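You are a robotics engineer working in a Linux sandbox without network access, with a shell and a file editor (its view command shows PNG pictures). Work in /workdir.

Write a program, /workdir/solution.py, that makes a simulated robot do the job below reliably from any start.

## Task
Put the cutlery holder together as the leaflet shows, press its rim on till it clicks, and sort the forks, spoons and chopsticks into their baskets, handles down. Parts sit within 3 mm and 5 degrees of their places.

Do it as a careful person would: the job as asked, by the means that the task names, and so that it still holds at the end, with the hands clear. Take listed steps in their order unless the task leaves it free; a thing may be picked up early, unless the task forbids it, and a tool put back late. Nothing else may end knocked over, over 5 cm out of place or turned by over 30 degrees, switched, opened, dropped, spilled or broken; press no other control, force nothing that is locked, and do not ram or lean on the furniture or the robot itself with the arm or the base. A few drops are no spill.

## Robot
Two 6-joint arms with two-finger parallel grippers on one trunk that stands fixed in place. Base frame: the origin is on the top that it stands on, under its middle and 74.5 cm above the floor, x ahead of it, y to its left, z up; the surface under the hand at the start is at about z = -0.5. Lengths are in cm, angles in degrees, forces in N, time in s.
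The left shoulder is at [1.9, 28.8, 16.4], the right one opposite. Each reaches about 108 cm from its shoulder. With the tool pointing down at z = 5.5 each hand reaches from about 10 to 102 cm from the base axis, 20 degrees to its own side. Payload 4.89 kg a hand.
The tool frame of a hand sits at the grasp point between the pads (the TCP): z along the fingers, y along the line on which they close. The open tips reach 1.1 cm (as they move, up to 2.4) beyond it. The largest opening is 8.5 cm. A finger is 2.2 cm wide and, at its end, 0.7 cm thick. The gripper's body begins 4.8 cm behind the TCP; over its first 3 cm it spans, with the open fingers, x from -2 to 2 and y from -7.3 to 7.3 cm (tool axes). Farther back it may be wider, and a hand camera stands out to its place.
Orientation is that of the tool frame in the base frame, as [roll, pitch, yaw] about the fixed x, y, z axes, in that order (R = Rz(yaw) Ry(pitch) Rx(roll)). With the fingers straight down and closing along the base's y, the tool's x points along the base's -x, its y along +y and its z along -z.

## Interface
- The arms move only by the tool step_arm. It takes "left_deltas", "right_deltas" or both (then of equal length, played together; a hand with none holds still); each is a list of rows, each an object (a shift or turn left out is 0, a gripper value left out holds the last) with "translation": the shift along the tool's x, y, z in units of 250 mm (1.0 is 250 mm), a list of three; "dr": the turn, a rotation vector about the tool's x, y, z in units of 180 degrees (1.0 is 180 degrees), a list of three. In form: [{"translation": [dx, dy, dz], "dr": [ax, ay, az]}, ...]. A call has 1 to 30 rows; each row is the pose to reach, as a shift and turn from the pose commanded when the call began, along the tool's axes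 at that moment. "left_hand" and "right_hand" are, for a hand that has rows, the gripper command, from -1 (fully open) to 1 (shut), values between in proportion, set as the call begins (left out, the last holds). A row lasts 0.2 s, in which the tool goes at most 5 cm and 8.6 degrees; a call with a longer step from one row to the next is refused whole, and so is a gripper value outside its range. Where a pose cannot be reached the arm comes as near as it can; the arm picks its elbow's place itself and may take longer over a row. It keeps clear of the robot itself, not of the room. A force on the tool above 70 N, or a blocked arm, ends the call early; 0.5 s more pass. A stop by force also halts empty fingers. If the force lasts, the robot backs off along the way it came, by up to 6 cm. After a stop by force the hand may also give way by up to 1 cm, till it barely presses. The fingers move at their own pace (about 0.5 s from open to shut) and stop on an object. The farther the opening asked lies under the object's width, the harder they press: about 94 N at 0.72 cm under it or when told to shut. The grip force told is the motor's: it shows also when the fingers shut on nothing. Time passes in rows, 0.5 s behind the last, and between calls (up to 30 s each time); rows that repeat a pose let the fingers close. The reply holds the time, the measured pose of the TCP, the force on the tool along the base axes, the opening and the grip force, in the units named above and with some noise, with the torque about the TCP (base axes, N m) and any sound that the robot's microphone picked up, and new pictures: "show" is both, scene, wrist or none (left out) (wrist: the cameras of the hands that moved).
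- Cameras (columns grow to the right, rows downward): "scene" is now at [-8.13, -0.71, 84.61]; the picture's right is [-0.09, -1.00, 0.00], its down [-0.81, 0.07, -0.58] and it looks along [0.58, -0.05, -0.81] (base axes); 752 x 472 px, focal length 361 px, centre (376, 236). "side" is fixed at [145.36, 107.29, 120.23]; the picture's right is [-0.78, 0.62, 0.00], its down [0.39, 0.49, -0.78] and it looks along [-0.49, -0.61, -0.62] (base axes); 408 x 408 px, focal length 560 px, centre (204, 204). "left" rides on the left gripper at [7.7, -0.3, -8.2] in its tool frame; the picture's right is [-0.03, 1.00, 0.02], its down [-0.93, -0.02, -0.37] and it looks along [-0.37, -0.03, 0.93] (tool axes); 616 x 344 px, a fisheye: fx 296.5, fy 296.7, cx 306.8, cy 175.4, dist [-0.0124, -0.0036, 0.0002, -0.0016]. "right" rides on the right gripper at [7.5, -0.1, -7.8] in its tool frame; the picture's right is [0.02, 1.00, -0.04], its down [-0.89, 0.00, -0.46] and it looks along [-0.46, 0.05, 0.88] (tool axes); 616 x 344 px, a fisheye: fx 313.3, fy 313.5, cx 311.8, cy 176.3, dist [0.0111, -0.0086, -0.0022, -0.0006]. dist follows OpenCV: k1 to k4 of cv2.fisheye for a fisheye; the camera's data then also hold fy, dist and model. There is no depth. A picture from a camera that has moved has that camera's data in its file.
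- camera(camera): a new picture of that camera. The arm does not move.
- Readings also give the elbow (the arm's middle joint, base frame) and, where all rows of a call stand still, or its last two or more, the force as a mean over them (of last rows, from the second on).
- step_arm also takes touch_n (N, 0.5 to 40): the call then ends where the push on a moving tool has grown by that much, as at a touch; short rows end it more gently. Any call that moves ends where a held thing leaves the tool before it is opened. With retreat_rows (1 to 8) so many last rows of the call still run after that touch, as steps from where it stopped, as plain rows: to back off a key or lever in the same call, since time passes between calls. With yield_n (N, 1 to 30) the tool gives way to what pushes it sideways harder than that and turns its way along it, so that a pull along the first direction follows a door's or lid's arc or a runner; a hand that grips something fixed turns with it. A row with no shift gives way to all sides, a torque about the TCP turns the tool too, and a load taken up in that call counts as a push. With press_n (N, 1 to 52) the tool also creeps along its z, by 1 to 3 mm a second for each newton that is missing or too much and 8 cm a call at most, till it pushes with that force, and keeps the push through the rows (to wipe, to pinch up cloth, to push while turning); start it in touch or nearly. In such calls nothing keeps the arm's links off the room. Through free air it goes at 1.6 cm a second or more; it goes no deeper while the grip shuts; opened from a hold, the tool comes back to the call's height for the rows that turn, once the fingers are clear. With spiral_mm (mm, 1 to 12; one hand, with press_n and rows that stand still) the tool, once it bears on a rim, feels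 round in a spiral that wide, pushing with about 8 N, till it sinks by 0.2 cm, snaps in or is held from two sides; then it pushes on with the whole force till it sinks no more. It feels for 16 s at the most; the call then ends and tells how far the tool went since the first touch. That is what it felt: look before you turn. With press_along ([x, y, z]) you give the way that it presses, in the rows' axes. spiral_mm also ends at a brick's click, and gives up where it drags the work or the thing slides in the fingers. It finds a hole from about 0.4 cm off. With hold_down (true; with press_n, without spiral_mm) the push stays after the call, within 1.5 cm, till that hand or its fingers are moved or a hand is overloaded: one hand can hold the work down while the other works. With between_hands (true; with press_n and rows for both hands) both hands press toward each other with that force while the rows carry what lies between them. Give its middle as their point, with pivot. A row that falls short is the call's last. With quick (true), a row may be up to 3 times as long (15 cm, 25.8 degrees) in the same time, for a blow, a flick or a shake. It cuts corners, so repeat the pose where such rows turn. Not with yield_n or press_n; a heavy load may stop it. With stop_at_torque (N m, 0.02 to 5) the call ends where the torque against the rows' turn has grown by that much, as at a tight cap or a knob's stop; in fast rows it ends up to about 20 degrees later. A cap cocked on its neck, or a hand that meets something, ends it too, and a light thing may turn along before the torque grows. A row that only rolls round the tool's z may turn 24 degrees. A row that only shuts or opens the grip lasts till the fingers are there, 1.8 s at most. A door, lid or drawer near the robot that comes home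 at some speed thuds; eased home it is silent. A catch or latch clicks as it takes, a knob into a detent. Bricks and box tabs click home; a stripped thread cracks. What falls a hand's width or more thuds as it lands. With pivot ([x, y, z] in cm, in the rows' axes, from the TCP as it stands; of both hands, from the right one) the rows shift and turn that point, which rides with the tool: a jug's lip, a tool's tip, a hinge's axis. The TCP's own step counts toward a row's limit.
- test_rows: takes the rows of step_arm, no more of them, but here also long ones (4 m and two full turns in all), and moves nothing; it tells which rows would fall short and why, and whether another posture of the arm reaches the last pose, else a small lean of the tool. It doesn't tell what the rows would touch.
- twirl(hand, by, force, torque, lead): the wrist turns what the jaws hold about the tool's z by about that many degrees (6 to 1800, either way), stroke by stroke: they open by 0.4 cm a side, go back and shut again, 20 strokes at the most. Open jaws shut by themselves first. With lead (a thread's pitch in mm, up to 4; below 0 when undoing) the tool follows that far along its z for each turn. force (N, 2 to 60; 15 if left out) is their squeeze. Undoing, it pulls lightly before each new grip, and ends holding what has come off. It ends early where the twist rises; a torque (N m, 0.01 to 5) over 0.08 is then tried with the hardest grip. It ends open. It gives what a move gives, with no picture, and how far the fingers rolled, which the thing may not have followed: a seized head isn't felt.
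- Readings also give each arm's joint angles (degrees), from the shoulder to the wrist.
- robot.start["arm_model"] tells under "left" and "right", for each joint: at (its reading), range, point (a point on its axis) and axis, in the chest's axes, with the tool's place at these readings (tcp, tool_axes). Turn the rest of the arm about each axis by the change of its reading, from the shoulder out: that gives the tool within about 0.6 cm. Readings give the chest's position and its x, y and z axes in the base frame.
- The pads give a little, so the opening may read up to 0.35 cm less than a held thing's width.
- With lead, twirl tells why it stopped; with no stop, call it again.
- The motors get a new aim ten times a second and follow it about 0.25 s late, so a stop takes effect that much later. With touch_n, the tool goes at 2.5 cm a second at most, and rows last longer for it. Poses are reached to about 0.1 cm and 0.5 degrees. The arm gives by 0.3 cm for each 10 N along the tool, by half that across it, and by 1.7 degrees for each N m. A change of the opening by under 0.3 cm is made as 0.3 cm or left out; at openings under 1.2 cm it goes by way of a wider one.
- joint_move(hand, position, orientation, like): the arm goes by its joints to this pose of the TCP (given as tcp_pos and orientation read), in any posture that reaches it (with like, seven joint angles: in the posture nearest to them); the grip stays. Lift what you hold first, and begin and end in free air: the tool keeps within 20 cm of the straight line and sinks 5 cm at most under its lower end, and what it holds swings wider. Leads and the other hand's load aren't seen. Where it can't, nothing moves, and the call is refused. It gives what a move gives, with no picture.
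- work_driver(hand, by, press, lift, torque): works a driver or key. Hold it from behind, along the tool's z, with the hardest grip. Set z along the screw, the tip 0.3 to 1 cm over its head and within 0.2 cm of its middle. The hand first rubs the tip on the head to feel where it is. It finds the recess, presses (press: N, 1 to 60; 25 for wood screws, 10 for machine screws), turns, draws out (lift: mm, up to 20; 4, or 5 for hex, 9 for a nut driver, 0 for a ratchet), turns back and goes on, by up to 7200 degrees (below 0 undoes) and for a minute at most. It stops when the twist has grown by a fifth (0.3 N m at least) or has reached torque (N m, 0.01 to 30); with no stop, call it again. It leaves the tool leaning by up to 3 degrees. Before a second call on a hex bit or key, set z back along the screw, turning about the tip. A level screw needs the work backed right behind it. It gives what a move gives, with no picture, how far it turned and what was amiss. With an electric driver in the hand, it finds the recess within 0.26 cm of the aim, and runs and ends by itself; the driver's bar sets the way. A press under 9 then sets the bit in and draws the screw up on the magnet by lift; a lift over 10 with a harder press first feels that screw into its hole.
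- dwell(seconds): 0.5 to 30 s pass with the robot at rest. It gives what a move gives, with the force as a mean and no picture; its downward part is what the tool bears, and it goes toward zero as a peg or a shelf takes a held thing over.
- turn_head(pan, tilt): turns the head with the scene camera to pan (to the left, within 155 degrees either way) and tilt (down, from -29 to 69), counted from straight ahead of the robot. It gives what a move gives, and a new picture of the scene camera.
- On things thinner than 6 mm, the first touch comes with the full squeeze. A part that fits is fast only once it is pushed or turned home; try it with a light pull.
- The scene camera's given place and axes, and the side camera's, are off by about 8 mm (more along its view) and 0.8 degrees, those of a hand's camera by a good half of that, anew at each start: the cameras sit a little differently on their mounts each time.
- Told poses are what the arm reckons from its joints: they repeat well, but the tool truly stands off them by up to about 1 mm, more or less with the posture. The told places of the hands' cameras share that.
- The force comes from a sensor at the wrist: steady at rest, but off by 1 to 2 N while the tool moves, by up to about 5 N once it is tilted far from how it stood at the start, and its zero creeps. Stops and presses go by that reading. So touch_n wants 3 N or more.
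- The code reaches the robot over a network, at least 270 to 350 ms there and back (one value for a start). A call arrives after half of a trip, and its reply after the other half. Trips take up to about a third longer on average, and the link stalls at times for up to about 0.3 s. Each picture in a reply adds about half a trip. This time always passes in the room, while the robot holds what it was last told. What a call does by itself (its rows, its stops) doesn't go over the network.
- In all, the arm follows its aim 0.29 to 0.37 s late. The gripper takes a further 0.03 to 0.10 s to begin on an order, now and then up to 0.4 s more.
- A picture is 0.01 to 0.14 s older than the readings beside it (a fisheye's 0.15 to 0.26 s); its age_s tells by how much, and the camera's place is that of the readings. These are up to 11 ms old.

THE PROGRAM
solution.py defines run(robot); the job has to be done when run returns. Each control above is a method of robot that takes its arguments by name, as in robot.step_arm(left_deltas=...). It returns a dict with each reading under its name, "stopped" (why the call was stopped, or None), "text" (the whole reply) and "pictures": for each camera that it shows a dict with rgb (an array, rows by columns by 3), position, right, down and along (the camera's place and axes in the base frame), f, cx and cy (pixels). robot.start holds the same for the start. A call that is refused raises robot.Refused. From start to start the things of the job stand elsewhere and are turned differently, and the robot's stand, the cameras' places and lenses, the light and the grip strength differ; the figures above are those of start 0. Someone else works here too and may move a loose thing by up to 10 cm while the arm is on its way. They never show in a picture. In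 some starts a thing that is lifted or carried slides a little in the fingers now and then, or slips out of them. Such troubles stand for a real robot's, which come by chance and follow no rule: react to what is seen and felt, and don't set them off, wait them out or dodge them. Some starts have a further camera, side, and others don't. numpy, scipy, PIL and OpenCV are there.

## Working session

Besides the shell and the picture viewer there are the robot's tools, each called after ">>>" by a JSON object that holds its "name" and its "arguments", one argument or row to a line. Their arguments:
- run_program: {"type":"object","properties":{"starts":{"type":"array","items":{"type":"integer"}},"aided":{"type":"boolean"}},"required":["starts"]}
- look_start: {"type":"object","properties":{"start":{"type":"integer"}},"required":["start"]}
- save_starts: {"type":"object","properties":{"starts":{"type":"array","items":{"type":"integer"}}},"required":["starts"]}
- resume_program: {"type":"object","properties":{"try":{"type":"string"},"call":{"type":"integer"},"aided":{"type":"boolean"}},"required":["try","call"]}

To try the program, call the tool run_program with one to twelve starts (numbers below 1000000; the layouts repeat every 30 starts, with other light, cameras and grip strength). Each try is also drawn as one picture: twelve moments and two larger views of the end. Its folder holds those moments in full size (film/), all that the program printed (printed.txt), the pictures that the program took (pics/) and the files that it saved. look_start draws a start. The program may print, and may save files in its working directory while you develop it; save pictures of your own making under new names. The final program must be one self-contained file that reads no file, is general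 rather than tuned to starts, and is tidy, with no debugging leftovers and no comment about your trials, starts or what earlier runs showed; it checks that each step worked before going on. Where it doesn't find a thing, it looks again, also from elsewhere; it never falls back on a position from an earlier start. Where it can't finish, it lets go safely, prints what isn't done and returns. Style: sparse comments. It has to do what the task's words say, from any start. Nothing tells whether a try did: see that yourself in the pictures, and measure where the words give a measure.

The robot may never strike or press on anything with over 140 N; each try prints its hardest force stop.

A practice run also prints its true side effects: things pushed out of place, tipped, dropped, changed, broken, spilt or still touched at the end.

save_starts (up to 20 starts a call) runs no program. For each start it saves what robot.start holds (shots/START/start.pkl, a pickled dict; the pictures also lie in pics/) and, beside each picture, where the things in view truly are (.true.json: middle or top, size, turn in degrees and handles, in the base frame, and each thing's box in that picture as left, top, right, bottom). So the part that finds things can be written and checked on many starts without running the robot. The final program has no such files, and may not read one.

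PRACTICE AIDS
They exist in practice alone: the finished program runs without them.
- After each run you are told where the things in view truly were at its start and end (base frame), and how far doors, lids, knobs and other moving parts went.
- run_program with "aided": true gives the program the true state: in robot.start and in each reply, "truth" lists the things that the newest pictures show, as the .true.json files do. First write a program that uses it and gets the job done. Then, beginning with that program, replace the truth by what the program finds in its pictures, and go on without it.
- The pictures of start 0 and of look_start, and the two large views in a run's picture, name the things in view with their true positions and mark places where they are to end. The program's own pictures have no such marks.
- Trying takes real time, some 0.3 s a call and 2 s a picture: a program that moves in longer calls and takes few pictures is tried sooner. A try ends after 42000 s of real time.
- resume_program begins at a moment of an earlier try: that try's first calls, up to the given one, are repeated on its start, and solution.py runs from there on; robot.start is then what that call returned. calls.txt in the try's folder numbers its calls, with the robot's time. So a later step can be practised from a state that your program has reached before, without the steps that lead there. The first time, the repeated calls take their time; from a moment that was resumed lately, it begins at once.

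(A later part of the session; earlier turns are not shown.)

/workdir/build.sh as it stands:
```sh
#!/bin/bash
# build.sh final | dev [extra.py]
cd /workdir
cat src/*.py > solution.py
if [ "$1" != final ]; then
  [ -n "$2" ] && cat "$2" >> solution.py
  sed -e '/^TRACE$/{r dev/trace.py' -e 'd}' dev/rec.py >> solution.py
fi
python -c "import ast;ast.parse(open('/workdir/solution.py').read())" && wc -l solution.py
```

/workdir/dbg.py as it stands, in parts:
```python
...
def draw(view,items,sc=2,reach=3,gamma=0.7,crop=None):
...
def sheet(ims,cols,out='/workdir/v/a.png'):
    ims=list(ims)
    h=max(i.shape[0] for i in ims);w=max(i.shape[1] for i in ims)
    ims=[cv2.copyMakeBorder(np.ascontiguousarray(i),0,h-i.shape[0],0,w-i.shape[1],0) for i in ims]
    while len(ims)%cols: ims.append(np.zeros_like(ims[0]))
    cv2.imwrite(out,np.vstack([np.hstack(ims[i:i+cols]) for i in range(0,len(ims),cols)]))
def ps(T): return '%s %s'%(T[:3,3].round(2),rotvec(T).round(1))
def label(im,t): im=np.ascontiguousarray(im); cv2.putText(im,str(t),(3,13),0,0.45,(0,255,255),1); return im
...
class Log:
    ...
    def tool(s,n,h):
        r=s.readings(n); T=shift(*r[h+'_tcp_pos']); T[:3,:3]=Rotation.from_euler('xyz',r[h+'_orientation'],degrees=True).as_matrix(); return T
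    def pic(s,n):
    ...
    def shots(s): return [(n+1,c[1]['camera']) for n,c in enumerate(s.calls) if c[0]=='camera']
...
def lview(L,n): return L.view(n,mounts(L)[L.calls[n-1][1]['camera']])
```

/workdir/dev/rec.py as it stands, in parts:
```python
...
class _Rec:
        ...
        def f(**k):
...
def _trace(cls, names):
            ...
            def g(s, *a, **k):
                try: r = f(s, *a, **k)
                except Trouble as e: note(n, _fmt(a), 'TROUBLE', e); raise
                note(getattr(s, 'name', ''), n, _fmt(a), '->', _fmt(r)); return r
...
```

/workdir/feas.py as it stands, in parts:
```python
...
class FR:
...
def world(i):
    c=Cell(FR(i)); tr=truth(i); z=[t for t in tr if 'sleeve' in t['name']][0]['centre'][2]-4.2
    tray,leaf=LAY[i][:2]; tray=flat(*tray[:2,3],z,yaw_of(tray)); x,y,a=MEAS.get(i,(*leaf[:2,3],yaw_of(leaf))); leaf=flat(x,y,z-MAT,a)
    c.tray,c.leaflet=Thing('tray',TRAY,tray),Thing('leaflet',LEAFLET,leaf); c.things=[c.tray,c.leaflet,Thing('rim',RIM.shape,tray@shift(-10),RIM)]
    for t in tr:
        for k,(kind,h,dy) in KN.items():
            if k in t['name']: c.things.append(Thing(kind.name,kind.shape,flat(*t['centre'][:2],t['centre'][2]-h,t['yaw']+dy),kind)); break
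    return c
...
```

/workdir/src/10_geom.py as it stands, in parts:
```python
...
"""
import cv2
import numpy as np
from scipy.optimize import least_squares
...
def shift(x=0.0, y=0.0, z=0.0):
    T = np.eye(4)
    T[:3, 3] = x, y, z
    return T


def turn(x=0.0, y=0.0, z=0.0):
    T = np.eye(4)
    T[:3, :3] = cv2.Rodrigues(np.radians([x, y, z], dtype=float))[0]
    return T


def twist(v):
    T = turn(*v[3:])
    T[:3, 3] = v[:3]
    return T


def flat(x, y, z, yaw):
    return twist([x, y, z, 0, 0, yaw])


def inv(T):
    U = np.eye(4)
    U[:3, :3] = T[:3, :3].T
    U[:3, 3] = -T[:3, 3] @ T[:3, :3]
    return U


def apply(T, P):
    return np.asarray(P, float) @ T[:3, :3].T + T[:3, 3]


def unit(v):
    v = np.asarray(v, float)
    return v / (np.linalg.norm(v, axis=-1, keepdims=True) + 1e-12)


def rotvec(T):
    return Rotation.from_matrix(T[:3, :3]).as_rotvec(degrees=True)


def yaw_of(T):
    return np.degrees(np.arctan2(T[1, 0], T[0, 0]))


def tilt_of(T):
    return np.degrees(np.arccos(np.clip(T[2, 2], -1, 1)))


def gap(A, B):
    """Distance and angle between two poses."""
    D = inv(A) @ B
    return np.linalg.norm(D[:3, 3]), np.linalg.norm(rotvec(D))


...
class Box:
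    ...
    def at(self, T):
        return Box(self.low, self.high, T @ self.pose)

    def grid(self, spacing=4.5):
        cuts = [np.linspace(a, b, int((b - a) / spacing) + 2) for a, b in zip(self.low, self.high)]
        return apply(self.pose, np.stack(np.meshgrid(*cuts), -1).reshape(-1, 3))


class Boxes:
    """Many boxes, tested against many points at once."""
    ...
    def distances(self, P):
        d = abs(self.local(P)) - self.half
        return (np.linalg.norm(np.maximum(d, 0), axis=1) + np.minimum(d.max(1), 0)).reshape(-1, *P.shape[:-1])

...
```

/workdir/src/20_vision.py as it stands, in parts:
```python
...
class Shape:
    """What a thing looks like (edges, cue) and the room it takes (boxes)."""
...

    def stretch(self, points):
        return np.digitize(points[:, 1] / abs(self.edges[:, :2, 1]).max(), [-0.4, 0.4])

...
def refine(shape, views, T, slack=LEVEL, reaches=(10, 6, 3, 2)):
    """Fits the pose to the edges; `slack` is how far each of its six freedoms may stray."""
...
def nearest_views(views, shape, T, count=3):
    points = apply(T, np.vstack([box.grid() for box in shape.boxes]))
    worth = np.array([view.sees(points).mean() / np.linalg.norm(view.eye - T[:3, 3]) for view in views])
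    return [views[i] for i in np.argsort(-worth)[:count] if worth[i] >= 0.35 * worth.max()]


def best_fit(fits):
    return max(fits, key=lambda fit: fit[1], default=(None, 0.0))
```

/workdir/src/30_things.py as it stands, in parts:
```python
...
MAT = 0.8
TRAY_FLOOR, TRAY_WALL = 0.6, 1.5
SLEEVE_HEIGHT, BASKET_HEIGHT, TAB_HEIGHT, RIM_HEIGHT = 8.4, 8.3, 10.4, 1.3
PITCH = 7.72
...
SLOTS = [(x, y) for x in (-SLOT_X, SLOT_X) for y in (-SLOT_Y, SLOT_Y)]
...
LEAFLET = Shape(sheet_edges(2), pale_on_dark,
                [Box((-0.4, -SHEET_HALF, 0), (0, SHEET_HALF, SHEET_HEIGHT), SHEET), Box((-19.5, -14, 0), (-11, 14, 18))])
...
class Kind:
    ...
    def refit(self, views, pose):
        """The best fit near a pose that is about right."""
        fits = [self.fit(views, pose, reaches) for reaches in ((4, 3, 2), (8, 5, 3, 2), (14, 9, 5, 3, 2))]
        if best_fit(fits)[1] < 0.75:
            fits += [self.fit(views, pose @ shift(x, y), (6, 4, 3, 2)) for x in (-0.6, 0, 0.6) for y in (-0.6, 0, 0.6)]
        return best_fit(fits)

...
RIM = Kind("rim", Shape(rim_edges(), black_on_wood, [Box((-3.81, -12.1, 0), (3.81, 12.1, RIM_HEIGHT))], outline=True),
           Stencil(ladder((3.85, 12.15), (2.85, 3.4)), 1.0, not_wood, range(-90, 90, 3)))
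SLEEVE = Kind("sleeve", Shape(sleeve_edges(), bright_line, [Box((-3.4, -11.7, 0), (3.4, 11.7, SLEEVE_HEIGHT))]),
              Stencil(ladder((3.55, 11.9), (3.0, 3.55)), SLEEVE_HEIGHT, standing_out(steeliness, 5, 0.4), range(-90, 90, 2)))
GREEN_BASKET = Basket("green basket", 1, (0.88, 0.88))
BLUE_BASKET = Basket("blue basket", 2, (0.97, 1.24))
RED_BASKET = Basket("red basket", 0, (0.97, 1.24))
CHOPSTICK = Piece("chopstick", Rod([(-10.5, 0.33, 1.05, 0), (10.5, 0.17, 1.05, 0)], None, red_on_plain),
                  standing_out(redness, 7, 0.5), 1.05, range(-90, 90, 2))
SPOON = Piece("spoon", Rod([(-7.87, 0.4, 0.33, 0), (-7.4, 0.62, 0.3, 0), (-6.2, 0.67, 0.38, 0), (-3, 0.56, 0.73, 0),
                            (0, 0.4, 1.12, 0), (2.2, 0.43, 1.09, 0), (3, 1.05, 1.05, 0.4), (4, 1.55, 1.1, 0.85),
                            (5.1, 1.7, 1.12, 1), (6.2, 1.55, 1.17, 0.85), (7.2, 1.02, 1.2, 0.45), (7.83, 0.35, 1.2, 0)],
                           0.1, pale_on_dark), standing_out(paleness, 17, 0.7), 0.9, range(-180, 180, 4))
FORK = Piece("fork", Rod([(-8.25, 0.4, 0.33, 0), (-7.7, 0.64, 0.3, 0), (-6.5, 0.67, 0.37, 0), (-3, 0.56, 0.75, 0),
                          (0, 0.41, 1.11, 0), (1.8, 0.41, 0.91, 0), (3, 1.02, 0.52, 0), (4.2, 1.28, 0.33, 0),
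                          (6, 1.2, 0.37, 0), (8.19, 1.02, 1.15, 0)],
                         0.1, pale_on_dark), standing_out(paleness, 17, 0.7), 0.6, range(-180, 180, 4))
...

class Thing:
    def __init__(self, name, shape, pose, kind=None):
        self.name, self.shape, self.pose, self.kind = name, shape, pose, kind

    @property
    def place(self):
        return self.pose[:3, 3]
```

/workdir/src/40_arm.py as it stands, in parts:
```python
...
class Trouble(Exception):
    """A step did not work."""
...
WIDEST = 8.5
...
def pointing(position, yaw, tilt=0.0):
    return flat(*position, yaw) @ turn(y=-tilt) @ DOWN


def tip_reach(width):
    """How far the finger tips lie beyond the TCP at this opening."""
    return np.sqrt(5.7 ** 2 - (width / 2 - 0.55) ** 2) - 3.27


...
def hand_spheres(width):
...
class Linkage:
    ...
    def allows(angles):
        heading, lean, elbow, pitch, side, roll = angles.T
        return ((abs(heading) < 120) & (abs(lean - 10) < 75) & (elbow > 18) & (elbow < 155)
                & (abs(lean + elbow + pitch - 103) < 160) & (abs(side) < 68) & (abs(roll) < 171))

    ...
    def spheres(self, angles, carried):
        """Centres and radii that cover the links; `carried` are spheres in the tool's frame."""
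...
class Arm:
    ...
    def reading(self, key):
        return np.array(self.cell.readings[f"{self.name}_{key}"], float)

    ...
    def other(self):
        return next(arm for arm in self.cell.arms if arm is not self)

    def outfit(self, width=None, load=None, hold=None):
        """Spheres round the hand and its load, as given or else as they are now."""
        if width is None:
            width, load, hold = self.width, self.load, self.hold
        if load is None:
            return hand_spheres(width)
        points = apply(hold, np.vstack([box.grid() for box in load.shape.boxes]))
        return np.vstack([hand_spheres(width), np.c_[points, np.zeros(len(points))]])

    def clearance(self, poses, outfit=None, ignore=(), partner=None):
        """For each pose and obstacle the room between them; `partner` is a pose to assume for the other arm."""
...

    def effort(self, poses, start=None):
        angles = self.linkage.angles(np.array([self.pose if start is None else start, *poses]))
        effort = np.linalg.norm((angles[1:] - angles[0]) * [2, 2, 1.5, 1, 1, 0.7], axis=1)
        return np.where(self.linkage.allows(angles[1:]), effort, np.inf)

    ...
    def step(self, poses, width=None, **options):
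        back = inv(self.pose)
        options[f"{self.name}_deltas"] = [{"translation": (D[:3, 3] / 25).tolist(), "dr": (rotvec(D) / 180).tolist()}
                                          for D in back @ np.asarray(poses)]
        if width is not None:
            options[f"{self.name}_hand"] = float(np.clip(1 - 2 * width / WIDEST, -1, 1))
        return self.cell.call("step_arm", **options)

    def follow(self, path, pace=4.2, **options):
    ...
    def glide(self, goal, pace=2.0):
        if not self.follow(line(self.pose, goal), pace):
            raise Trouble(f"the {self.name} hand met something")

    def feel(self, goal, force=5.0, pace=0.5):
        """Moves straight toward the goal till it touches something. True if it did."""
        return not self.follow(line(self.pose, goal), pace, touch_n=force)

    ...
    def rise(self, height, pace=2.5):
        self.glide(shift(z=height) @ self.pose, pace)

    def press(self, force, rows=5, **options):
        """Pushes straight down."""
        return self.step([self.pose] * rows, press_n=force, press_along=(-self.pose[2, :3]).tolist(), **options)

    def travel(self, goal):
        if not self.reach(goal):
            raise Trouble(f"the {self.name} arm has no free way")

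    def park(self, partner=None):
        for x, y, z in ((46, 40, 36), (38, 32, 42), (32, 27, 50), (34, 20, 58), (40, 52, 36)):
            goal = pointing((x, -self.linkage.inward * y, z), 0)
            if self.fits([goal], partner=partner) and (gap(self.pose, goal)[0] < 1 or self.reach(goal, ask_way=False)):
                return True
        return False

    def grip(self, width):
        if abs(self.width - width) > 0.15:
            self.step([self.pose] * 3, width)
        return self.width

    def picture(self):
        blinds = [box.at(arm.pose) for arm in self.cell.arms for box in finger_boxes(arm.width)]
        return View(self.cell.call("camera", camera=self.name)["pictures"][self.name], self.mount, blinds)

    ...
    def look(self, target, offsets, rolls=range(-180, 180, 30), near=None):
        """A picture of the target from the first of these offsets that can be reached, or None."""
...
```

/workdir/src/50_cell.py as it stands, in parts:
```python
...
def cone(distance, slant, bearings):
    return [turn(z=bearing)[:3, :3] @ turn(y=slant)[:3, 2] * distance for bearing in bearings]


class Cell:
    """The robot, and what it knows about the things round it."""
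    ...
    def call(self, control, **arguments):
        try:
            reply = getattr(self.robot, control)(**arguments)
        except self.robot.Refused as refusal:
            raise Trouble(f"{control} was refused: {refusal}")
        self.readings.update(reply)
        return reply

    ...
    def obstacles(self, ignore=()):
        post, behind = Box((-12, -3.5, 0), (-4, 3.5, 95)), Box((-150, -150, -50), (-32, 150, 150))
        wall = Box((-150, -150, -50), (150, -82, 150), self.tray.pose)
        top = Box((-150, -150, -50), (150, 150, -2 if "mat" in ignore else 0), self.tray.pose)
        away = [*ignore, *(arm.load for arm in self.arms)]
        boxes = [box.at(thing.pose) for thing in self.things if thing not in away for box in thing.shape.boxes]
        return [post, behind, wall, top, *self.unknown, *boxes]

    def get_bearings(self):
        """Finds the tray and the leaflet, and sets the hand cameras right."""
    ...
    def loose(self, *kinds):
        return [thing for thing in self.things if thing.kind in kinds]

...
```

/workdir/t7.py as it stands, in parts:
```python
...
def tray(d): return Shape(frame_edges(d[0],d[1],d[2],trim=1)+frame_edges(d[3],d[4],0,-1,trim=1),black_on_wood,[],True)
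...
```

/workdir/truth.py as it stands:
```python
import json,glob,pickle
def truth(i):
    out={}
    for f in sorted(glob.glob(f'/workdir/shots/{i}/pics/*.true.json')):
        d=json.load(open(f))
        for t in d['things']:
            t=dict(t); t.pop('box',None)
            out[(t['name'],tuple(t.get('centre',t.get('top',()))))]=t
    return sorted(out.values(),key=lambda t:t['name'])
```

```bash
cd /workdir && python - <<'E'
p='src/30_things.py'; s=open(p).read()
s=s.replace('''class Thing:
    def __init__(self, name, shape, pose, kind=None):
        self.name, self.shape, self.pose, self.kind = name, shape, pose, kind
''','''class Thing:
    def __init__(self, name, shape, pose, kind=None):
        self.name, self.shape, self.pose, self.kind = name, shape, pose, kind
        self.placed = False
''')
open(p,'w').write(s)

p='src/40_arm.py'; s=open(p).read()
s=s.replace('''        return self.cell.call("step_arm", **options)
''','''        reply = self.cell.call("step_arm", **options)
        if self.load and self.width < 0.12:
            lost, self.load = self.load, None
            self.cell.things.remove(lost)
            raise Trouble(f"the {lost.name} slipped out of the fingers")
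        return reply
''')
s=s.replace('''    def effort(self''','''    def room(self, ways, width, ignore):
        """The least room along each of these rows of poses, the other arm aside."""
        ways = np.asarray(ways)
        room = np.full(len(ways), -99.0)
        ok = self.linkage.allows(self.linkage.angles(ways.reshape(-1, 4, 4))).reshape(len(ways), -1).all(1)
        if ok.any():
            each = self.clearance(ways[ok].reshape(-1, 4, 4), hand_spheres(width), [self.other, "mat", *ignore])
            room[ok] = each.reshape(ok.sum(), -1).min(1)
        return room

    def effort(self''')
s=s.replace('''    def outfit(self, width=None, load=None, hold=None):
        """Spheres round the hand and its load, as given or else as they are now."""
        if width is None:
            width, load, hold = self.width, self.load, self.hold
        if load is None:
            return hand_spheres(width)
        points = apply(hold, np.vstack([box.grid() for box in load.shape.boxes]))
        return np.vstack([hand_spheres(width), np.c_[points, np.zeros(len(points))]])
''','''    def outfit(self):
        """Spheres round the hand and its load."""
        points = apply(self.hold, self.load.shape.points()) if self.load else np.zeros((0, 3))
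        return np.vstack([hand_spheres(self.width), np.c_[points, np.zeros(len(points))]])
''')
open(p,'w').write(s)

p='src/20_vision.py'; s=open(p).read()
s=s.replace('''    def stretch(self, points):
        return np.digitize(points[:, 1]''','''    def points(self, spacing=4.5):
        return np.vstack([box.grid(spacing) for box in self.boxes])

    def stretch(self, points):
        return np.digitize(points[:, 1]''')
s=s.replace("apply(T, np.vstack([box.grid() for box in shape.boxes]))","apply(T, shape.points())")
open(p,'w').write(s)

p='src/50_cell.py'; s=open(p).read()
s=s.replace('-2 if "mat" in ignore','-MAT if "mat" in ignore')
s=s.replace("if thing.kind in kinds]","if thing.kind in kinds and not thing.placed]")
open(p,'w').write(s)
E
cat > src/55_grasps.py <<'E'


# ---------------------------------------------------------------- grasps

class Grasp:
    """The tool's pose on a thing. One that is not `final` serves only to set the thing down elsewhere."""

    def __init__(self, point, yaw, tilt, width, opening, cost=0.0, final=True):
        corner = np.copysign(1.1, tilt)
        self.pose = (flat(*point, yaw) @ shift(corner * (abs(tilt) / 45 - 1)) @ pointing((0, 0, 0), 0, tilt)
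                     @ shift(-corner, 0, -tip_reach(width)))
        self.width, self.opening, self.cost, self.final = width, opening, cost, final


def sleeve_grasps():
    return [Grasp((0, 0, SLEEVE_HEIGHT - 2.5), yaw, tilt, 6.8, WIDEST, abs(tilt) / 20)
            for yaw in (90, -90) for tilt in (0, 20, -20, 40, -40)]


def basket_grasps():
    tilts = (0, 20, -20, 35, -35, 50, -50, 62, -62)
    return ([Grasp((0, 0, BASKET_HEIGHT + 0.3), yaw, tilt, 0.4, 3.0, abs(tilt) / 20) for yaw in (90, -90) for tilt in tilts]
            + [Grasp((0, 0, BASKET_HEIGHT - 2.8), yaw, tilt, 7.2, WIDEST, 2 + abs(tilt) / 20, False) for yaw in (0, 180) for tilt in tilts])


def rim_grasps():
    return [Grasp((x, y, 0.72), yaw, 0, 0.8, 3.0) for x in (-1.5, 1.5) for y in (-PITCH / 2, PITCH / 2) for yaw in (0, 180)]


def piece_grasps(rod, places):
    """The final ones point at the handle's end, with the camera on that side."""
    grasps = []
    for cost, x in enumerate(places):
        point = rod.point(x) * [1, 1, 0] + [0, 0, 0.15]
        for opening, extra in ((2.6, cost), (1.7, cost + 1.5)):
            grasps += [Grasp(point, 180, tilt, rod.width(x), opening, extra + abs(tilt - 42) / 15) for tilt in (25, 35, 45, 55)]
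            grasps += [Grasp(point, yaw, tilt, rod.width(x), opening, extra + abs(tilt) / 30, False)
                       for yaw in (0, 180) for tilt in (-30, -15, 0, 20, 40, 55)]
    return grasps


GRASPS = {SLEEVE: sleeve_grasps(), GREEN_BASKET: basket_grasps(), BLUE_BASKET: basket_grasps(), RED_BASKET: basket_grasps(),
          RIM: rim_grasps(), CHOPSTICK: piece_grasps(CHOPSTICK.shape, (0.9, 3.2)),
          SPOON: piece_grasps(SPOON.shape, (0.9,)), FORK: piece_grasps(FORK.shape, (0.6,))}
E
cat > src/60_job.py <<'E'


# ---------------------------------------------------------------- handling

class Handling:
    """Taking things up and setting them down. A way is a row of poses of the thing."""

    def __init__(self, cell):
        self.cell = cell

    def costs(self, thing, ways, grasps):
        """For each arm, grasp and way how awkward it is; infinite where it can't be done."""
        costs = np.zeros((2, len(grasps), len(ways)))
        for i, arm in enumerate(self.cell.arms):
            for opening in {grasp.opening for grasp in grasps}:
                chosen = [j for j, grasp in enumerate(grasps) if grasp.opening == opening]
                poses = np.array([way @ grasps[j].pose for j in chosen for way in ways])
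                room = arm.room(poses, opening, [thing])
                angles = np.nan_to_num(arm.linkage.angles(poses[:, -1]))
                strain = (((angles - [0, 10, 110, 0, 0, 0]) / [60, 45, 70, 90, 70, 170]) ** 2).sum(1)
                costs[i, chosen] = np.where(room > 0, strain + 3 * (0.8 - room).clip(0), np.inf).reshape(len(chosen), -1)
        return costs

    @staticmethod
    def above(pose):
        return np.array([shift(z=height) @ pose for height in (7, 0)])

    def choose(self, thing, grasps, ways, way_costs):
        taking = self.costs(thing, [self.above(thing.pose)], grasps) + np.array([[grasp.cost] for grasp in grasps])
        total = taking + way_costs
        i, j, k = np.unravel_index(total.argmin(), total.shape)
        return total.min(), thing, self.cell.arms[i], grasps[j], ways[k]

    def fetch(self, kind, ways, dislike=0.0):
        """Takes up a thing of this kind so that it can go one of these ways. Gives the arm and the way."""
        things = self.cell.loose(kind)
        if not things:
            raise Trouble(f"no {kind.name} was found")
        grasps = [grasp for grasp in GRASPS[kind] if grasp.final]
        placing = self.costs(things[0], ways, [grasp.slim() for grasp in grasps]) + dislike
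        cost, thing, arm, grasp, way = min((self.choose(thing, grasps, ways, placing) for thing in things), key=lambda plan: plan[0])
        if np.isinf(cost):
            thing = self.relocate(things, grasps, placing.min(2, keepdims=True))
            cost, thing, arm, grasp, way = self.choose(thing, grasps, ways, placing)
        if np.isinf(cost):
            raise Trouble(f"the {kind.name} is out of reach")
        self.take(arm, thing, grasp)
        return arm, way

    def free_spots(self, thing):
        cell = self.cell
        others = Boxes(cell.obstacles([thing])[4:])
        spots = [cell.tray.pose @ flat(x, y, 0, yaw) for x in (12, 15, -9.5) for y in (0, -8, 8) for yaw in range(0, 360, 30)]
        points = thing.shape.points(2)
        return [self.above(spot) for spot in spots if others.distances(apply(spot, points)).min() > 2
                and (abs(apply(inv(cell.tray.pose) @ spot, points)[:, 0] - 3) < 16).all()]

    def relocate(self, things, grasps, placing):
        """Lays one of the things where it can be taken in a better way."""
        plans = []
        for thing in things:
            spots = self.free_spots(thing)
            if spots:
                onward = self.costs(thing, spots, grasps) + placing + np.array([[grasp.cost] for grasp in grasps])
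                best = [k for k in np.argsort(onward.min((0, 1)))[:12]]
                spots, every = [spots[k] for k in best], GRASPS[thing.kind]
                plans.append(self.choose(thing, every, spots, self.costs(thing, spots, every) + onward.min((0, 1))[best]))
        cost, thing, arm, grasp, spot = min(plans, key=lambda plan: plan[0], default=[np.inf] * 5)
        if np.isinf(cost):
            raise Trouble(f"the {things[0].name} is out of reach")
        self.take(arm, thing, grasp)
        self.set_down(arm, spot[-1])
        return thing

    def inspect(self, arm, thing, tool, distance=25):
        arm.grip(WIDEST)
        across = yaw_of(tool @ turn(z=90))
        middle = apply(thing.pose, (0, 0, thing.shape.boxes[0].high[2]))
        offsets = sorted(cone(distance, 22, (across, across + 180)), key=lambda offset: np.linalg.norm(middle + offset - arm.linkage.base))
        offsets += cone(distance + 5, 5, [180]) + cone(distance + 5, 30, (180, 90, -90)) + cone(distance + 5, 50, (90, -90, 135, -135))
        view = arm.look(middle, offsets, near=tool)
        if view is None:
            raise Trouble(f"the {thing.name} cannot be looked at")
        self.confirm(thing, [view])
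        return view

    def confirm(self, thing, views):
        pose, score = thing.kind.refit(views, thing.pose)
        if score < 0.55:
            raise Trouble(f"the {thing.name} is not where it was")
        thing.pose = pose
        return score

    def take(self, arm, thing, grasp):
        views = [self.inspect(arm, thing, thing.pose @ grasp.pose)]
        arm.grip(grasp.opening)
        arm.travel(shift(z=5.5) @ thing.pose @ grasp.pose)
        views.append(arm.picture())
        self.confirm(thing, views[1:])
        self.confirm(thing, views)
        arm.glide(thing.pose @ shift(z=3.4) @ grasp.pose)
        if arm.feel(thing.pose @ grasp.pose) and gap(arm.pose, thing.pose @ grasp.pose)[0] > 0.35:
            raise Trouble(f"the fingers met something at the {thing.name}")
        hold = inv(arm.pose) @ thing.pose
        if not max(grasp.width - 0.45, 0.12) < arm.grip(0) < grasp.width + 0.45:
            raise Trouble(f"the fingers missed the {thing.name}")
        arm.load, arm.hold = thing, hold
        arm.rise(4)

    def set_down(self, arm, spot):
        arm.travel(shift(z=4) @ spot @ inv(arm.hold))
        arm.feel(spot @ inv(arm.hold), 4)
        self.let_go(arm)

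    def let_go(self, arm):
        thing = arm.load
        thing.pose, arm.load = arm.pose @ arm.hold, None
        arm.grip(min(arm.width + 1.5, WIDEST))
        arm.rise(6)
        return thing

    def check_load(self, arm, views=()):
        views = [*views, arm.picture()]
        slack = (1, 0.1, 0.5, 2, 10, 2) if isinstance(arm.load.kind, Piece) or arm.load.kind is RIM else (0.3, 1, 1, 5, 1, 1)
        pose, score = best_fit(refine(arm.load.shape, views, arm.pose @ arm.hold, slack, reaches) for reaches in ((5, 3, 2), (16, 10, 6, 3, 2)))
        note('load', arm.load.name, ps(inv(arm.pose @ arm.hold) @ pose), '%.2f' % score, len(views))
        if score > 0.45:
            arm.hold = inv(arm.pose) @ pose


# ---------------------------------------------------------------- the job

class Job(Handling):
    def __init__(self, cell):
        super().__init__(cell)
        self.holder = None

    def fit_part(self, kind, target, height):
        ways = [np.array([shift(z=z) @ target @ turn(z=yaw) for z in (height + 2.5, height, 0)]) for yaw in (0, 180)]
        arm, (high, low, home) = self.fetch(kind, [np.array([way[0], way[1], way[1]]) for way in ways])
        home = shift(z=-height) @ low
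        if kind is RIM:
            self.check_load(arm)
        arm.travel(high @ inv(arm.hold))
        if kind is not RIM:
            self.check_load(arm)
        else:
            arm.picture()
        arm.glide(low @ inv(arm.hold), 1)
        arm.step([low @ inv(arm.hold)] * 2)
        arm.feel(shift(z=-0.5) @ home @ inv(arm.hold), 6)
        note('seat', ps(inv(home) @ arm.pose @ arm.hold), arm.reading('contact_force'))
        if (arm.pose @ arm.hold)[2, 3] - home[2, 3] > 0.5:
            arm.press(12, spiral_mm=4)
            note('seat', ps(inv(home) @ arm.pose @ arm.hold), arm.reading('contact_force'))
        thing = self.let_go(arm)
        thing.placed = True
        return arm, thing

    def fit_sleeve(self):
        target = self.cell.tray.pose @ shift(z=TRAY_FLOOR)
        arm, sleeve = self.fit_part(SLEEVE, target, 1.5)
        self.inspect(arm, sleeve, arm.pose)
        note('sleeve', ps(inv(target) @ sleeve.pose))
        self.holder = min((sleeve.pose @ turn(z=yaw) for yaw in (0, 180)), key=lambda T: gap(T, target)[1])
        self.holder = flat(*self.holder[:2, 3], target[2, 3], yaw_of(self.holder))

    def fit_basket(self, kind, y):
        self.fit_part(kind, self.holder @ shift(y=y), SLEEVE_HEIGHT + 0.5)

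    def fit_rim(self):
        target = self.holder @ shift(z=SLEEVE_HEIGHT - 0.8)
        arm, rim = self.fit_part(RIM, target, 3.3)
        arm.grip(6.0)
        arm.picture()
        tools = [target @ pointing((0, 0, RIM_HEIGHT + tip_reach(6)), yaw) for yaw in (90, -90)]
        tool = tools[arm.effort(tools).argmin()]
        arm.travel(shift(z=4) @ tool)
        arm.feel(shift(z=-0.5) @ tool, 4)
        for force in (0, 15, 30, 50):
            if force and 'click' in arm.press(force, 10)['text']:
                break
            note('rim', force, ps(inv(tool) @ arm.pose), arm.reading('contact_force'), arm.width)
        note('rim', force, ps(inv(tool) @ arm.pose), arm.reading('contact_force'))
        arm.rise(6)
        arm.picture()

    def way_in(self, kind, slot, swing):
        """The piece's poses: beside the holder, over the slot, at its mouth, and inside."""
        rod = kind.shape
        end, neck = rod.spine[0], rod.point(0)
        upright = turn(z=180) @ turn(y=np.degrees(np.arctan2(*(neck - end)[::-2])) - 90) @ shift(*-end)
        mouth = self.holder @ shift(*slot, BASKET_HEIGHT)
        lean, depth = (0, 7.3) if kind is CHOPSTICK else (1, 5.2)
        return np.array([mouth @ shift(x, 0, z) @ turn(x=-tilt * lean) @ turn(z=swing) @ upright
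                         for x, z, tilt in ((8.5 - slot[0], 3.2, 7), (0, 3.2, 7), (0, -0.5, 7), (0, -depth, 2))])

    def sort_piece(self, kind, slot):
        swings = np.array([10, 20, 0, 30, -10, -20])
        arm, (beside, over, mouth, inside) = self.fetch(kind, [self.way_in(kind, slot, swing) for swing in swings], abs(swings - 10) / 12)
        piece = arm.load
        arm.travel(beside @ inv(arm.hold))
        self.check_load(arm, self.watch(arm))
        arm.glide(over @ inv(arm.hold))
        arm.feel(mouth @ inv(arm.hold)) or arm.feel(inside @ inv(arm.hold))
        note('in', ps(inv(inside) @ arm.pose @ arm.hold), arm.reading('contact_force'), arm.width)
        arm.other.picture()
        arm.load = None
        arm.grip(arm.width + 0.8)
        out = -6 * unit(arm.pose[:3, 2] * [1, 1, 0])
        arm.glide(shift(*out) @ arm.pose, 1.2)
        arm.grip(WIDEST)
        arm.picture()
        arm.other.picture()
        half = (0.3, 0.3) if kind is CHOPSTICK else (0.5, 1.2)
        piece.shape = Shape([], None, [Box((-half[0], -half[1], 0), (*half, np.ptp(kind.shape.spine[:, 0]) + 0.3))])
        piece.pose, piece.placed = self.holder @ shift(*slot), True

    def watch(self, arm):
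        watcher = arm.other
        watcher.grip(WIDEST)
        bearing = -90 * watcher.linkage.inward
        offsets = [offset for distance, slant in ((27, 50), (33, 45), (36, 32)) for offset in cone(distance, slant, bearing + np.array([0, 20, -20, 40, -40]))]
        view = watcher.look(apply(arm.pose @ arm.hold, (-3, 0, 0)), offsets)
        return [view] if view else []

    def do(self):
        self.cell.get_bearings()
        note([t.name for t in self.cell.things])
        self.fit_sleeve()
        for basket, y in ((GREEN_BASKET, -PITCH), (BLUE_BASKET, 0), (RED_BASKET, PITCH)):
            self.fit_basket(basket, y)
        self.fit_rim()
        for kind, y in ((CHOPSTICK, -PITCH), (SPOON, 0), (FORK, PITCH)):
            for slot in SLOTS:
                self.sort_piece(kind, np.add(slot, (0, y)))
        for arm in self.cell.arms:
            arm.park()


def run(robot):
    Job(Cell(robot)).do()
E
python - <<'E'
p='/workdir/src/55_grasps.py'; s=open(p).read()
s=s.replace('''cost, final

''','''cost, final

    def slim(self):
        """The same, opened just enough to let go."""
        grasp = copy.copy(self)
        grasp.opening = min(self.width + 0.8, WIDEST)
        return grasp

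''',1)
open(p,'w').write(s)
p='/workdir/src/10_geom.py'; s=open(p).read()
s=s.replace('import cv2\n','import copy\n\nimport cv2\n',1)
open(p,'w').write(s)
E
cat > dry.py <<'E'
# kinematic dry run: no pictures, ideal execution
from feas import *
import traceback
def note(*a): pass
class Fake(FR):
    def __init__(s,i): super().__init__(i); s.n=0; s.t=0
    def step_arm(s,**k):
        r={'stopped':None,'text':'click'}; s.n+=1
        for a in s.cell.arms:
            rows=k.get(a.name+'_deltas')
            if not rows: continue
            s.t+=.2*len(rows)+.9
            Ts=[a.pose@twist(np.r_[np.array(d['translation'])*25,np.array(d['dr'])*180]) for d in rows]; T=Ts[-1]
            assert len(rows)<=30 and all(gap(A,B)[0]<=5 and gap(A,B)[1]<=8.6 for A,B in zip([a.pose]+Ts,Ts))
            if 'touch_n' not in k:
                ang=a.linkage.angles(np.array(Ts))
                if not a.linkage.allows(ang).all(): OUT.append('LIMIT@'+traceback.extract_stack()[-6].name)
                else:
                    c,rad=a.linkage.spheres(ang,a.outfit()); d=(Boxes([b.at(s.cell.leaflet.pose) for b in LEAFLET.boxes]).distances(c)-rad).min()
                    o=a.clearance(Ts)[:,-1].min()
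                    if d<-.3 or o<-.5: OUT.append('HIT%.1f/%.1f@%s'%(d,o,traceback.extract_stack()[-6].name))
            r[a.name+'_tcp_pos']=T[:3,3]; r[a.name+'_orientation']=Rotation.from_matrix(T[:3,:3]).as_euler('xyz',degrees=True)
            if a.name+'_hand' in k: r[a.name+'_width']=(1-k[a.name+'_hand'])*4.25 or s.w
        return r
OUT=[]
Arm.picture=lambda s:True
Handling.confirm=lambda *a,**k:1
Handling.check_load=lambda s,arm,views=None,*a,**k: OUT.append('nowatch') if views==[] else None
_t=Handling.take
def take(s,arm,thing,g):
    s.cell.robot.w=g.width; OUT.append('%s%s%d'%(thing.name[:2],arm.name[0].upper(),round(180-tilt_of(g.pose)))); _t(s,arm,thing,g)
Handling.take=take
_d=Handling.set_down
def sd(s,arm,*a): OUT[-1]+='>'; return _d(s,arm,*a)
Handling.set_down=sd
Cell.get_bearings=lambda s:None
if os.path.exists('dry_extra.py'): exec(open('dry_extra.py').read())
for i in map(int,sys.argv[1:]):
    c=world(i); c.robot=Fake(i); c.robot.cell=c; OUT.clear(); t0=time.time()
    try: Job(c).do()
    except Trouble as e: OUT.append('TROUBLE %s %s'%(e,[f.name for f in traceback.extract_tb(e.__traceback__)][2:]))
    print(i,' '.join(OUT).replace('> ','>'),'| %ds cpu %d'%(c.robot.t,time.time()-t0),flush=True)
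E
timeout 500 python dry.py 0 2
```

```text
Traceback (most recent call last):
  File "/workdir/dry.py", line 40, in <module>
    try: Job(c).do()
         ~~~~~~~~~^^
  File "/workdir/src/60_job.py", line 229, in do
    note([t.name for t in self.cell.things])
    ^^^^
NameError: name 'note' is not defined. Did you mean: 'None'?
```

```bash
cd /workdir && sed -i 's/^def note(\*a): pass/import builtins; builtins.note=lambda *a:None/' dry.py && export OMP_NUM_THREADS=1 OPENBLAS_NUM_THREADS=1 && (timeout 500 python dry.py 0 2 3 & timeout 500 python dry.py 8 19 9; wait)
```

```text
8 slL0 grR0 blR20>blL0 reR0 riL0 chR45 chR35 chL45 chL45 spR0>spL45 spR25 spR45 TROUBLE the spoon is out of reach ['sort_piece', 'fetch', 'relocate'] | 554s cpu 4
19 slR0 grR0 blR0 TROUBLE the right arm has no free way ['fit_basket', 'fit_part', 'fetch', 'take', 'take', 'travel'] | 68s cpu 0
0 slR0 grL0 blR0 reR0 riR0 chL45 chL45 chR45 chR45 spL45 spL0>spL35 spR0>spL35 spR0>spL35 foL45 foL45 foR0>foL45 foR0>foL45 | 836s cpu 6
9 slL0 grL0 TROUBLE the left arm has no free way ['fit_basket', 'fit_part', 'fetch', 'take', 'take', 'travel'] | 35s cpu 0
2 slR0 grL20 blR20 reL0 riR0 chL45 chL45 chR15>chL45 chR20>chL45 spL45 spL0>spL35 spR0>spL45 TROUBLE the spoon is out of reach ['sort_piece', 'fetch', 'relocate'] | 613s cpu 6
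3 slL20 HIT-2.4/11.2@look TROUBLE the green basket is out of reach ['fit_basket', 'fit_part', 'fetch', 'relocate'] | 27s cpu 0
```

```bash
cd /workdir && cat > dev/trace.py <<'E'
_trace(Cell,'touch_tray')
_trace(Handling,'confirm relocate take')
_trace(Job,'fit_sleeve fit_basket fit_rim sort_piece')
_g = Arm.grip
def _grip(s, w):
    r = _g(s, w)
    if w == 0: note('shut', s.name, r)
    return r
Arm.grip = _grip
_fm = Cell.fit_mount
def _fit_mount(s, arm, *a):
    r = _fm(s, arm, *a); note('MOUNT', arm.name, np.r_[arm.mount[:3, 3], rotvec(arm.mount)].round(4).tolist(), '%.2f' % r, ps(s.tray.pose)); return r
Cell.fit_mount = _fit_mount
E
./build.sh dev; cat > nt.sh <<'E'
#!/bin/bash
# nt.sh run [from-pattern]
sed -n "/${2:-sleeve.,}/,\$p" /workdir/runs/$1/notes.txt | grep -v '^    ' | sed -e 's/  */ /g' -e 's/\[ /[/g' -e 's/stopped in row [0-9]* //' -e 's/ -> None//' -e 's/; the commanded pose is now the measured one//' | cut -c1-200
E
chmod +x nt.sh
```

```text
1390 solution.py
```

>>> {"name": "run_program", "arguments": {
  "starts": [0],
  "aided": true
}}

```text
start 0: the program ran to its end; ended at 585 s after 276 calls; force stops 0; side effects: none; picture: runs/016_start0/film.png
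truly, at the start (base frame, cm): steel sleeve middle [66.1, -1.9, 4.5], turned -92.0 degrees; green chopstick basket middle [36.3, 36.1, 5.5], turned 89.0 degrees; red chopstick middle [52.1, -33.2, 1.4], turned -88.0 degrees; red chopstick middle [48.1, -32.8, 1.4], turned -77.0 degrees; red chopstick middle [46.2, 30.0, 1.4], turned 88.0 degrees; red chopstick middle [42.7, 29.2, 1.4], turned -90.0 degrees; blue spoon basket middle [41.0, -26.0, 5.5], turned 106.0 degrees; cream spoon middle [62.8, -34.8, 0.9], turned -11.0 degrees; cream spoon middle [66.6, -22.2, 0.9], turned 20.0 degrees; cream spoon middle [57.9, 19.3, 0.9], turned -175.0 degrees; cream spoon middle [60.0, 29.7, 0.9], turned 4.0 degrees; red fork basket middle [37.8, -45.1, 5.3], turned 112.0 degrees; cream fork middle [65.9, -41.5, 0.9], turned -1.0 degrees; cream fork middle [62.6, -29.8, 0.9], turned 0.0 degrees; cream fork middle [60.5, 23.1, 0.9], turned 175.0 degrees; cream fork middle [56.6, 39.4, 0.9], turned 136.0 degrees
truly, at the end (base frame, cm): steel sleeve middle [50.1, -1.3, 5.1], turned -85.0 degrees; green chopstick basket middle [50.7, -8.9, 6.1], turned -85.0 degrees; red chopstick middle [52.0, -6.9, 11.9], turned 5.0 degrees; red chopstick middle [52.6, -10.4, 11.9], turned 5.0 degrees; red chopstick middle [49.7, -10.8, 11.9], turned 5.0 degrees; red chopstick middle [49.4, -7.2, 11.9], turned 5.0 degrees; blue spoon basket middle [50.0, -1.2, 6.1], turned -85.0 degrees; cream spoon middle [62.8, -34.8, 0.9], turned -11.0 degrees; cream spoon middle [66.6, -22.2, 0.9], turned 20.0 degrees; cream spoon middle [48.6, -2.4, 9.3], turned 109.0 degrees; cream spoon middle [51.5, 30.9, 0.9], turned 5.0 degrees; red fork basket middle [49.3, 6.5, 6.1], turned -85.0 degrees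; cream fork middle [65.9, -41.5, 0.9], turned -1.0 degrees; cream fork middle [62.6, -29.8, 0.9], turned 0.0 degrees; cream fork middle [60.5, 23.1, 0.9], turned 175.0 degrees; cream fork middle [56.6, 39.4, 0.9], turned 136.0 degrees
<run_path>.Trouble: the fingers missed the spoon
real 618 s, cpu 19 s
```

```bash
cd /workdir && ./nt.sh 016_start0 'fit_basket .red' | head -120
```

```text
#128 fit_basket (red basket,7.72)
#131 confirm (rim[40.16 -2.3 0.27][0. 0. 5.],(View)) -> 0.93
#134 confirm (rim[40.11 -2.31 0.27][0. 0. 5.1],(View)) -> 0.55
#134 confirm (rim[40.14 -2.3 0.27][0. 0. 5.],(View,View)) -> 0.73
#137 shut right 0.82
#138 take (right,rim[40.14 -2.3 0.27][0. 0. 5.],Grasp)
#139 load rim [0.02 0.11 -0.05][0.4 -0.2 -0.1] 0.79 1
#144 TEXT (right hand): touch
#144 seat [0.09 0. 0.25][-0.1 -0.1 0. ] [-0.5 -0.3 2.8]
#150 TEXT (right hand): touch
#150 rim 0 [-0.02 0.02 -0.4 ][0. -0.1 0. ] [-0.6 0.3 2.3] 6.05
#151 rim 15 [-0.04 -0.07 -0.36][0. -0.1 0. ] [-3.2 -1.8 14.6] 6.09
#152 TEXT heard: snap
#152 rim 30 [-0.02 -0.2 -0.22][-0.2 -0.1 0. ] [-3.9 -4.1 29.9] 5.98
#153 TEXT (right hand): the held thing left the tool
#153 rim 50 [-0.02 -0.21 -0.21][-0.2 -0.1 0. ] [0. -1. 5.2] 5.98
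#153 rim 50 [-0.02 -0.21 -0.21][-0.2 -0.1 0. ] [0. -1. 5.2]
#155 fit_rim ()
#158 confirm (chopstick[46.23 30. 0.29][-0.4 0.4 88.4],(View)) -> 0.87
#161 confirm (chopstick[46.19 30.83 0.38][-0.9 0.9 88.3],(View)) -> 0.75
#161 confirm (chopstick[46.17 30.1 0.44][-0.4 0.4 88.3],(View,View)) -> 0.61
#164 shut left 0.51
#165 take (left,chopstick[46.17 30.1 0.44][-0.4 0.4 88.3],Grasp)
#170 load chopstick [-0.06 0.04 -0.04][-0.5 -0.1 -0.5] 0.43 2
#173 in [-0.08 -0.01 0.02][-0.1 -0.3 -0.1] [1.7 1.5 0.5] 0.51
#179 sort_piece (chopstick,[-1.45 -9.52])
#181 confirm (chopstick[42.7 29.16 0.3 ][0.4 0.4 -90.3],(View)) -> 0.83
#184 confirm (chopstick[42.64 28.09 0.43][1.3 1.3 -90.3],(View)) -> 0.76
#184 confirm (chopstick[42.65 29.08 0.39][0.4 0.4 -90.2],(View,View)) -> 0.61
#187 shut left 0.51
#188 take (left,chopstick[42.65 29.08 0.39][0.4 0.4 -90.2],Grasp)
#192 load chopstick [-0.22 -0.05 0.05][0.2 0.8 0.5] 0.46 2
#195 in [0.01 -0.04 0.02][0. -0. 0.] [1.7 1.2 -0.1] 0.51
#201 sort_piece (chopstick,[-1.45 -5.92])
#203 confirm (chopstick[48.17 -32.73 0.3 ][0.3 0.4 -76.7],(View)) -> 0.89
#206 confirm (chopstick[48.28 -33.41 0.38][0.8 1. -76.9],(View)) -> 0.83
#206 confirm (chopstick[48.11 -32.7 0.41][0.1 0.1 -76.9],(View,View)) -> 0.79
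#209 shut right 0.51
#210 take (right,chopstick[48.11 -32.7 0.41][0.1 0.1 -76.9],Grasp)
#215 load chopstick [-0.34 -0.02 -0.22][1.8 -0.1 0.2] 0.36 2
#218 in [0.04 -0.01 0.02][0.2 -0.1 -0.1] [-1.8 -0.7 -0.9] 0.51
#224 sort_piece (chopstick,[1.45 -9.52])
#226 confirm (chopstick[52.14 -33.09 0.3 ][0.3 0.3 -87.8],(View)) -> 0.87
#229 confirm (chopstick[52.14 -34.33 0.44][1.2 1.3 -87.8],(View)) -> 0.83
#229 confirm (chopstick[52.11 -33.16 0.37][0.4 0.4 -87.8],(View,View)) -> 0.69
#232 shut right 0.51
#233 take (right,chopstick[52.11 -33.16 0.37][0.4 0.4 -87.8],Grasp)
#237 load chopstick [0.07 0.02 0.07][1.4 -0.1 0.1] 0.53 2
#240 in [-0.03 0.03 0. ][0. 0.1 0.2] [-0.5 -1. -0.3] 0.51
#246 sort_piece (chopstick,[1.45 -5.92])
#248 confirm (spoon[57.85 19.32 0.27][0.3 0. -175.4],(View)) -> 0.87
#251 confirm (spoon[57.76 19.28 0.33][0.2 0. -175.4],(View)) -> 0.84
#251 confirm (spoon[57.82 19.3 0.24][0.6 0. -175.4],(View,View)) -> 0.85
#254 shut left 0.95
#255 take (left,spoon[57.82 19.3 0.24][0.6 0. -175.4],Grasp)
#259 load spoon [-0.03 -0.06 0.1 ][0.2 1.5 0.6] 0.21 2
#262 in [0.04 -0.03 -0.04][-0.1 -0.1 -0.4] [1.6 1.4 0.8] 0.95
#268 sort_piece (spoon,[-1.45 -1.8 ])
#270 confirm (spoon[59.99 29.78 0.27][0. -0.3 4.5],(View)) -> 0.87
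#273 confirm (spoon[59.92 29.75 0.26][0. -0.4 4.2],(View)) -> 0.88
#273 confirm (spoon[59.95 29.76 0.24][0. -0.1 4.3],(View,View)) -> 0.87
#276 shut left 0.0
#276 take (left,spoon[59.95 29.76 0.24][0. -0.1 4.3],Grasp) TROUBLE the fingers missed the spoon
#276 relocate ((spoon[59.95 29.76 0.24][0. -0.1 4.3],spoon[62.78 -34.79 0.16][-0.1 -0.7 -11.2],spoon[66.59 -22.15 0.18][-0. 0.2 19.9]),(Grasp,Grasp,Grasp,Grasp,Grasp,Grasp),[[[1.99]
 [1.89]
 [1.93]
 [1.79]
 [1.99]
 [1.89]
 [1.93]
 [1.79]]

 [[in) TROUBLE the fingers missed the spoon
#276 sort_piece (spoon,[-1.45 1.8 ]) TROUBLE the fingers missed the spoon
#276 Traceback (most recent call last):
 File "solution.py", line 1386, in run
 File "solution.py", line 1331, in run
 File "solution.py", line 1325, in do
 File "solution.py", line 1365, in g
 File "solution.py", line 1289, in sort_piece
 File "solution.py", line 1132, in fetch
 File "solution.py", line 1365, in g
 File "solution.py", line 1160, in relocate
 File "solution.py", line 1365, in g
 File "solution.py", line 1195, in take
<run_path>.Trouble: the fingers missed the spoon
```

```bash
cd /workdir && cat > t9.py <<'E'
from dbg import *
L=Log('016_start0'); print([s for s in L.shots() if s[0]>130])
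def im(n,sc=.66): return label(cv2.resize(draw(lview(L,n),[],1),None,fx=sc,fy=sc,interpolation=cv2.INTER_AREA),n)
sheet([im(n) for n in (141,148,155,161,169,170,258,259,263,267,268,245)],3)
for n in (152,153): print(L.calls[n-1][2]['text'][:90], L.calls[n-1][2].keys())
E
timeout 200 python t9.py
```

```text
[(131, 'right'), (134, 'right'), (139, 'right'), (141, 'right'), (148, 'right'), (155, 'right'), (158, 'left'), (161, 'left'), (169, 'right'), (170, 'left'), (174, 'right'), (178, 'left'), (179, 'right'), (181, 'left'), (184, 'left'), (191, 'right'), (192, 'left'), (196, 'right'), (200, 'left'), (201, 'right'), (203, 'right'), (206, 'right'), (214, 'left'), (215, 'right'), (219, 'left'), (223, 'right'), (224, 'left'), (226, 'right'), (229, 'right'), (236, 'left'), (237, 'right'), (241, 'left'), (245, 'right'), (246, 'left'), (248, 'left'), (251, 'left'), (258, 'right'), (259, 'left'), (263, 'right'), (267, 'left'), (268, 'right'), (270, 'left'), (273, 'left')]
clock: 323.0
left_tcp_pos: [46.24, 39.97, 36.02]
left_orientation: [-179.8, -0.2, 179.9]
l dict_keys(['stopped', 'text', 'clock', 'left_tcp_pos', 'left_orientation', 'left_contact_force', 'left_mean force', 'left_moment', 'left_width', 'left_grip_force', 'left_joint angles', 'left_elbow', 'right_tcp_pos', 'right_orientation', 'right_contact_force', 'right_mean force', 'right_moment', 'right_width', 'right_grip_force', 'right_joint angles', 'right_elbow', "right joints allow a turn about the tool's z of", 'chest position', 'chest axes', 'head pan, tilt', 'heard', 'truth', 'pictures'])
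clock: 324.9
left_tcp_pos: [46.26, 39.98, 35.99]
left_orientation: [-179.8, -0.2, 179.9]
l dict_keys(['stopped', 'text', 'clock', 'left_tcp_pos', 'left_orientation', 'left_contact_force', 'left_mean force', 'left_moment', 'left_width', 'left_grip_force', 'left_joint angles', 'left_elbow', 'right_tcp_pos', 'right_orientation', 'right_contact_force', 'right_mean force', 'right_moment', 'right_width', 'right_grip_force', 'right_joint angles', 'right_elbow', "right joints allow a turn about the tool's z of", 'chest position', 'chest axes', 'head pan, tilt', 'stopped in row 6 (right hand)', 'truth', 'pictures'])
```

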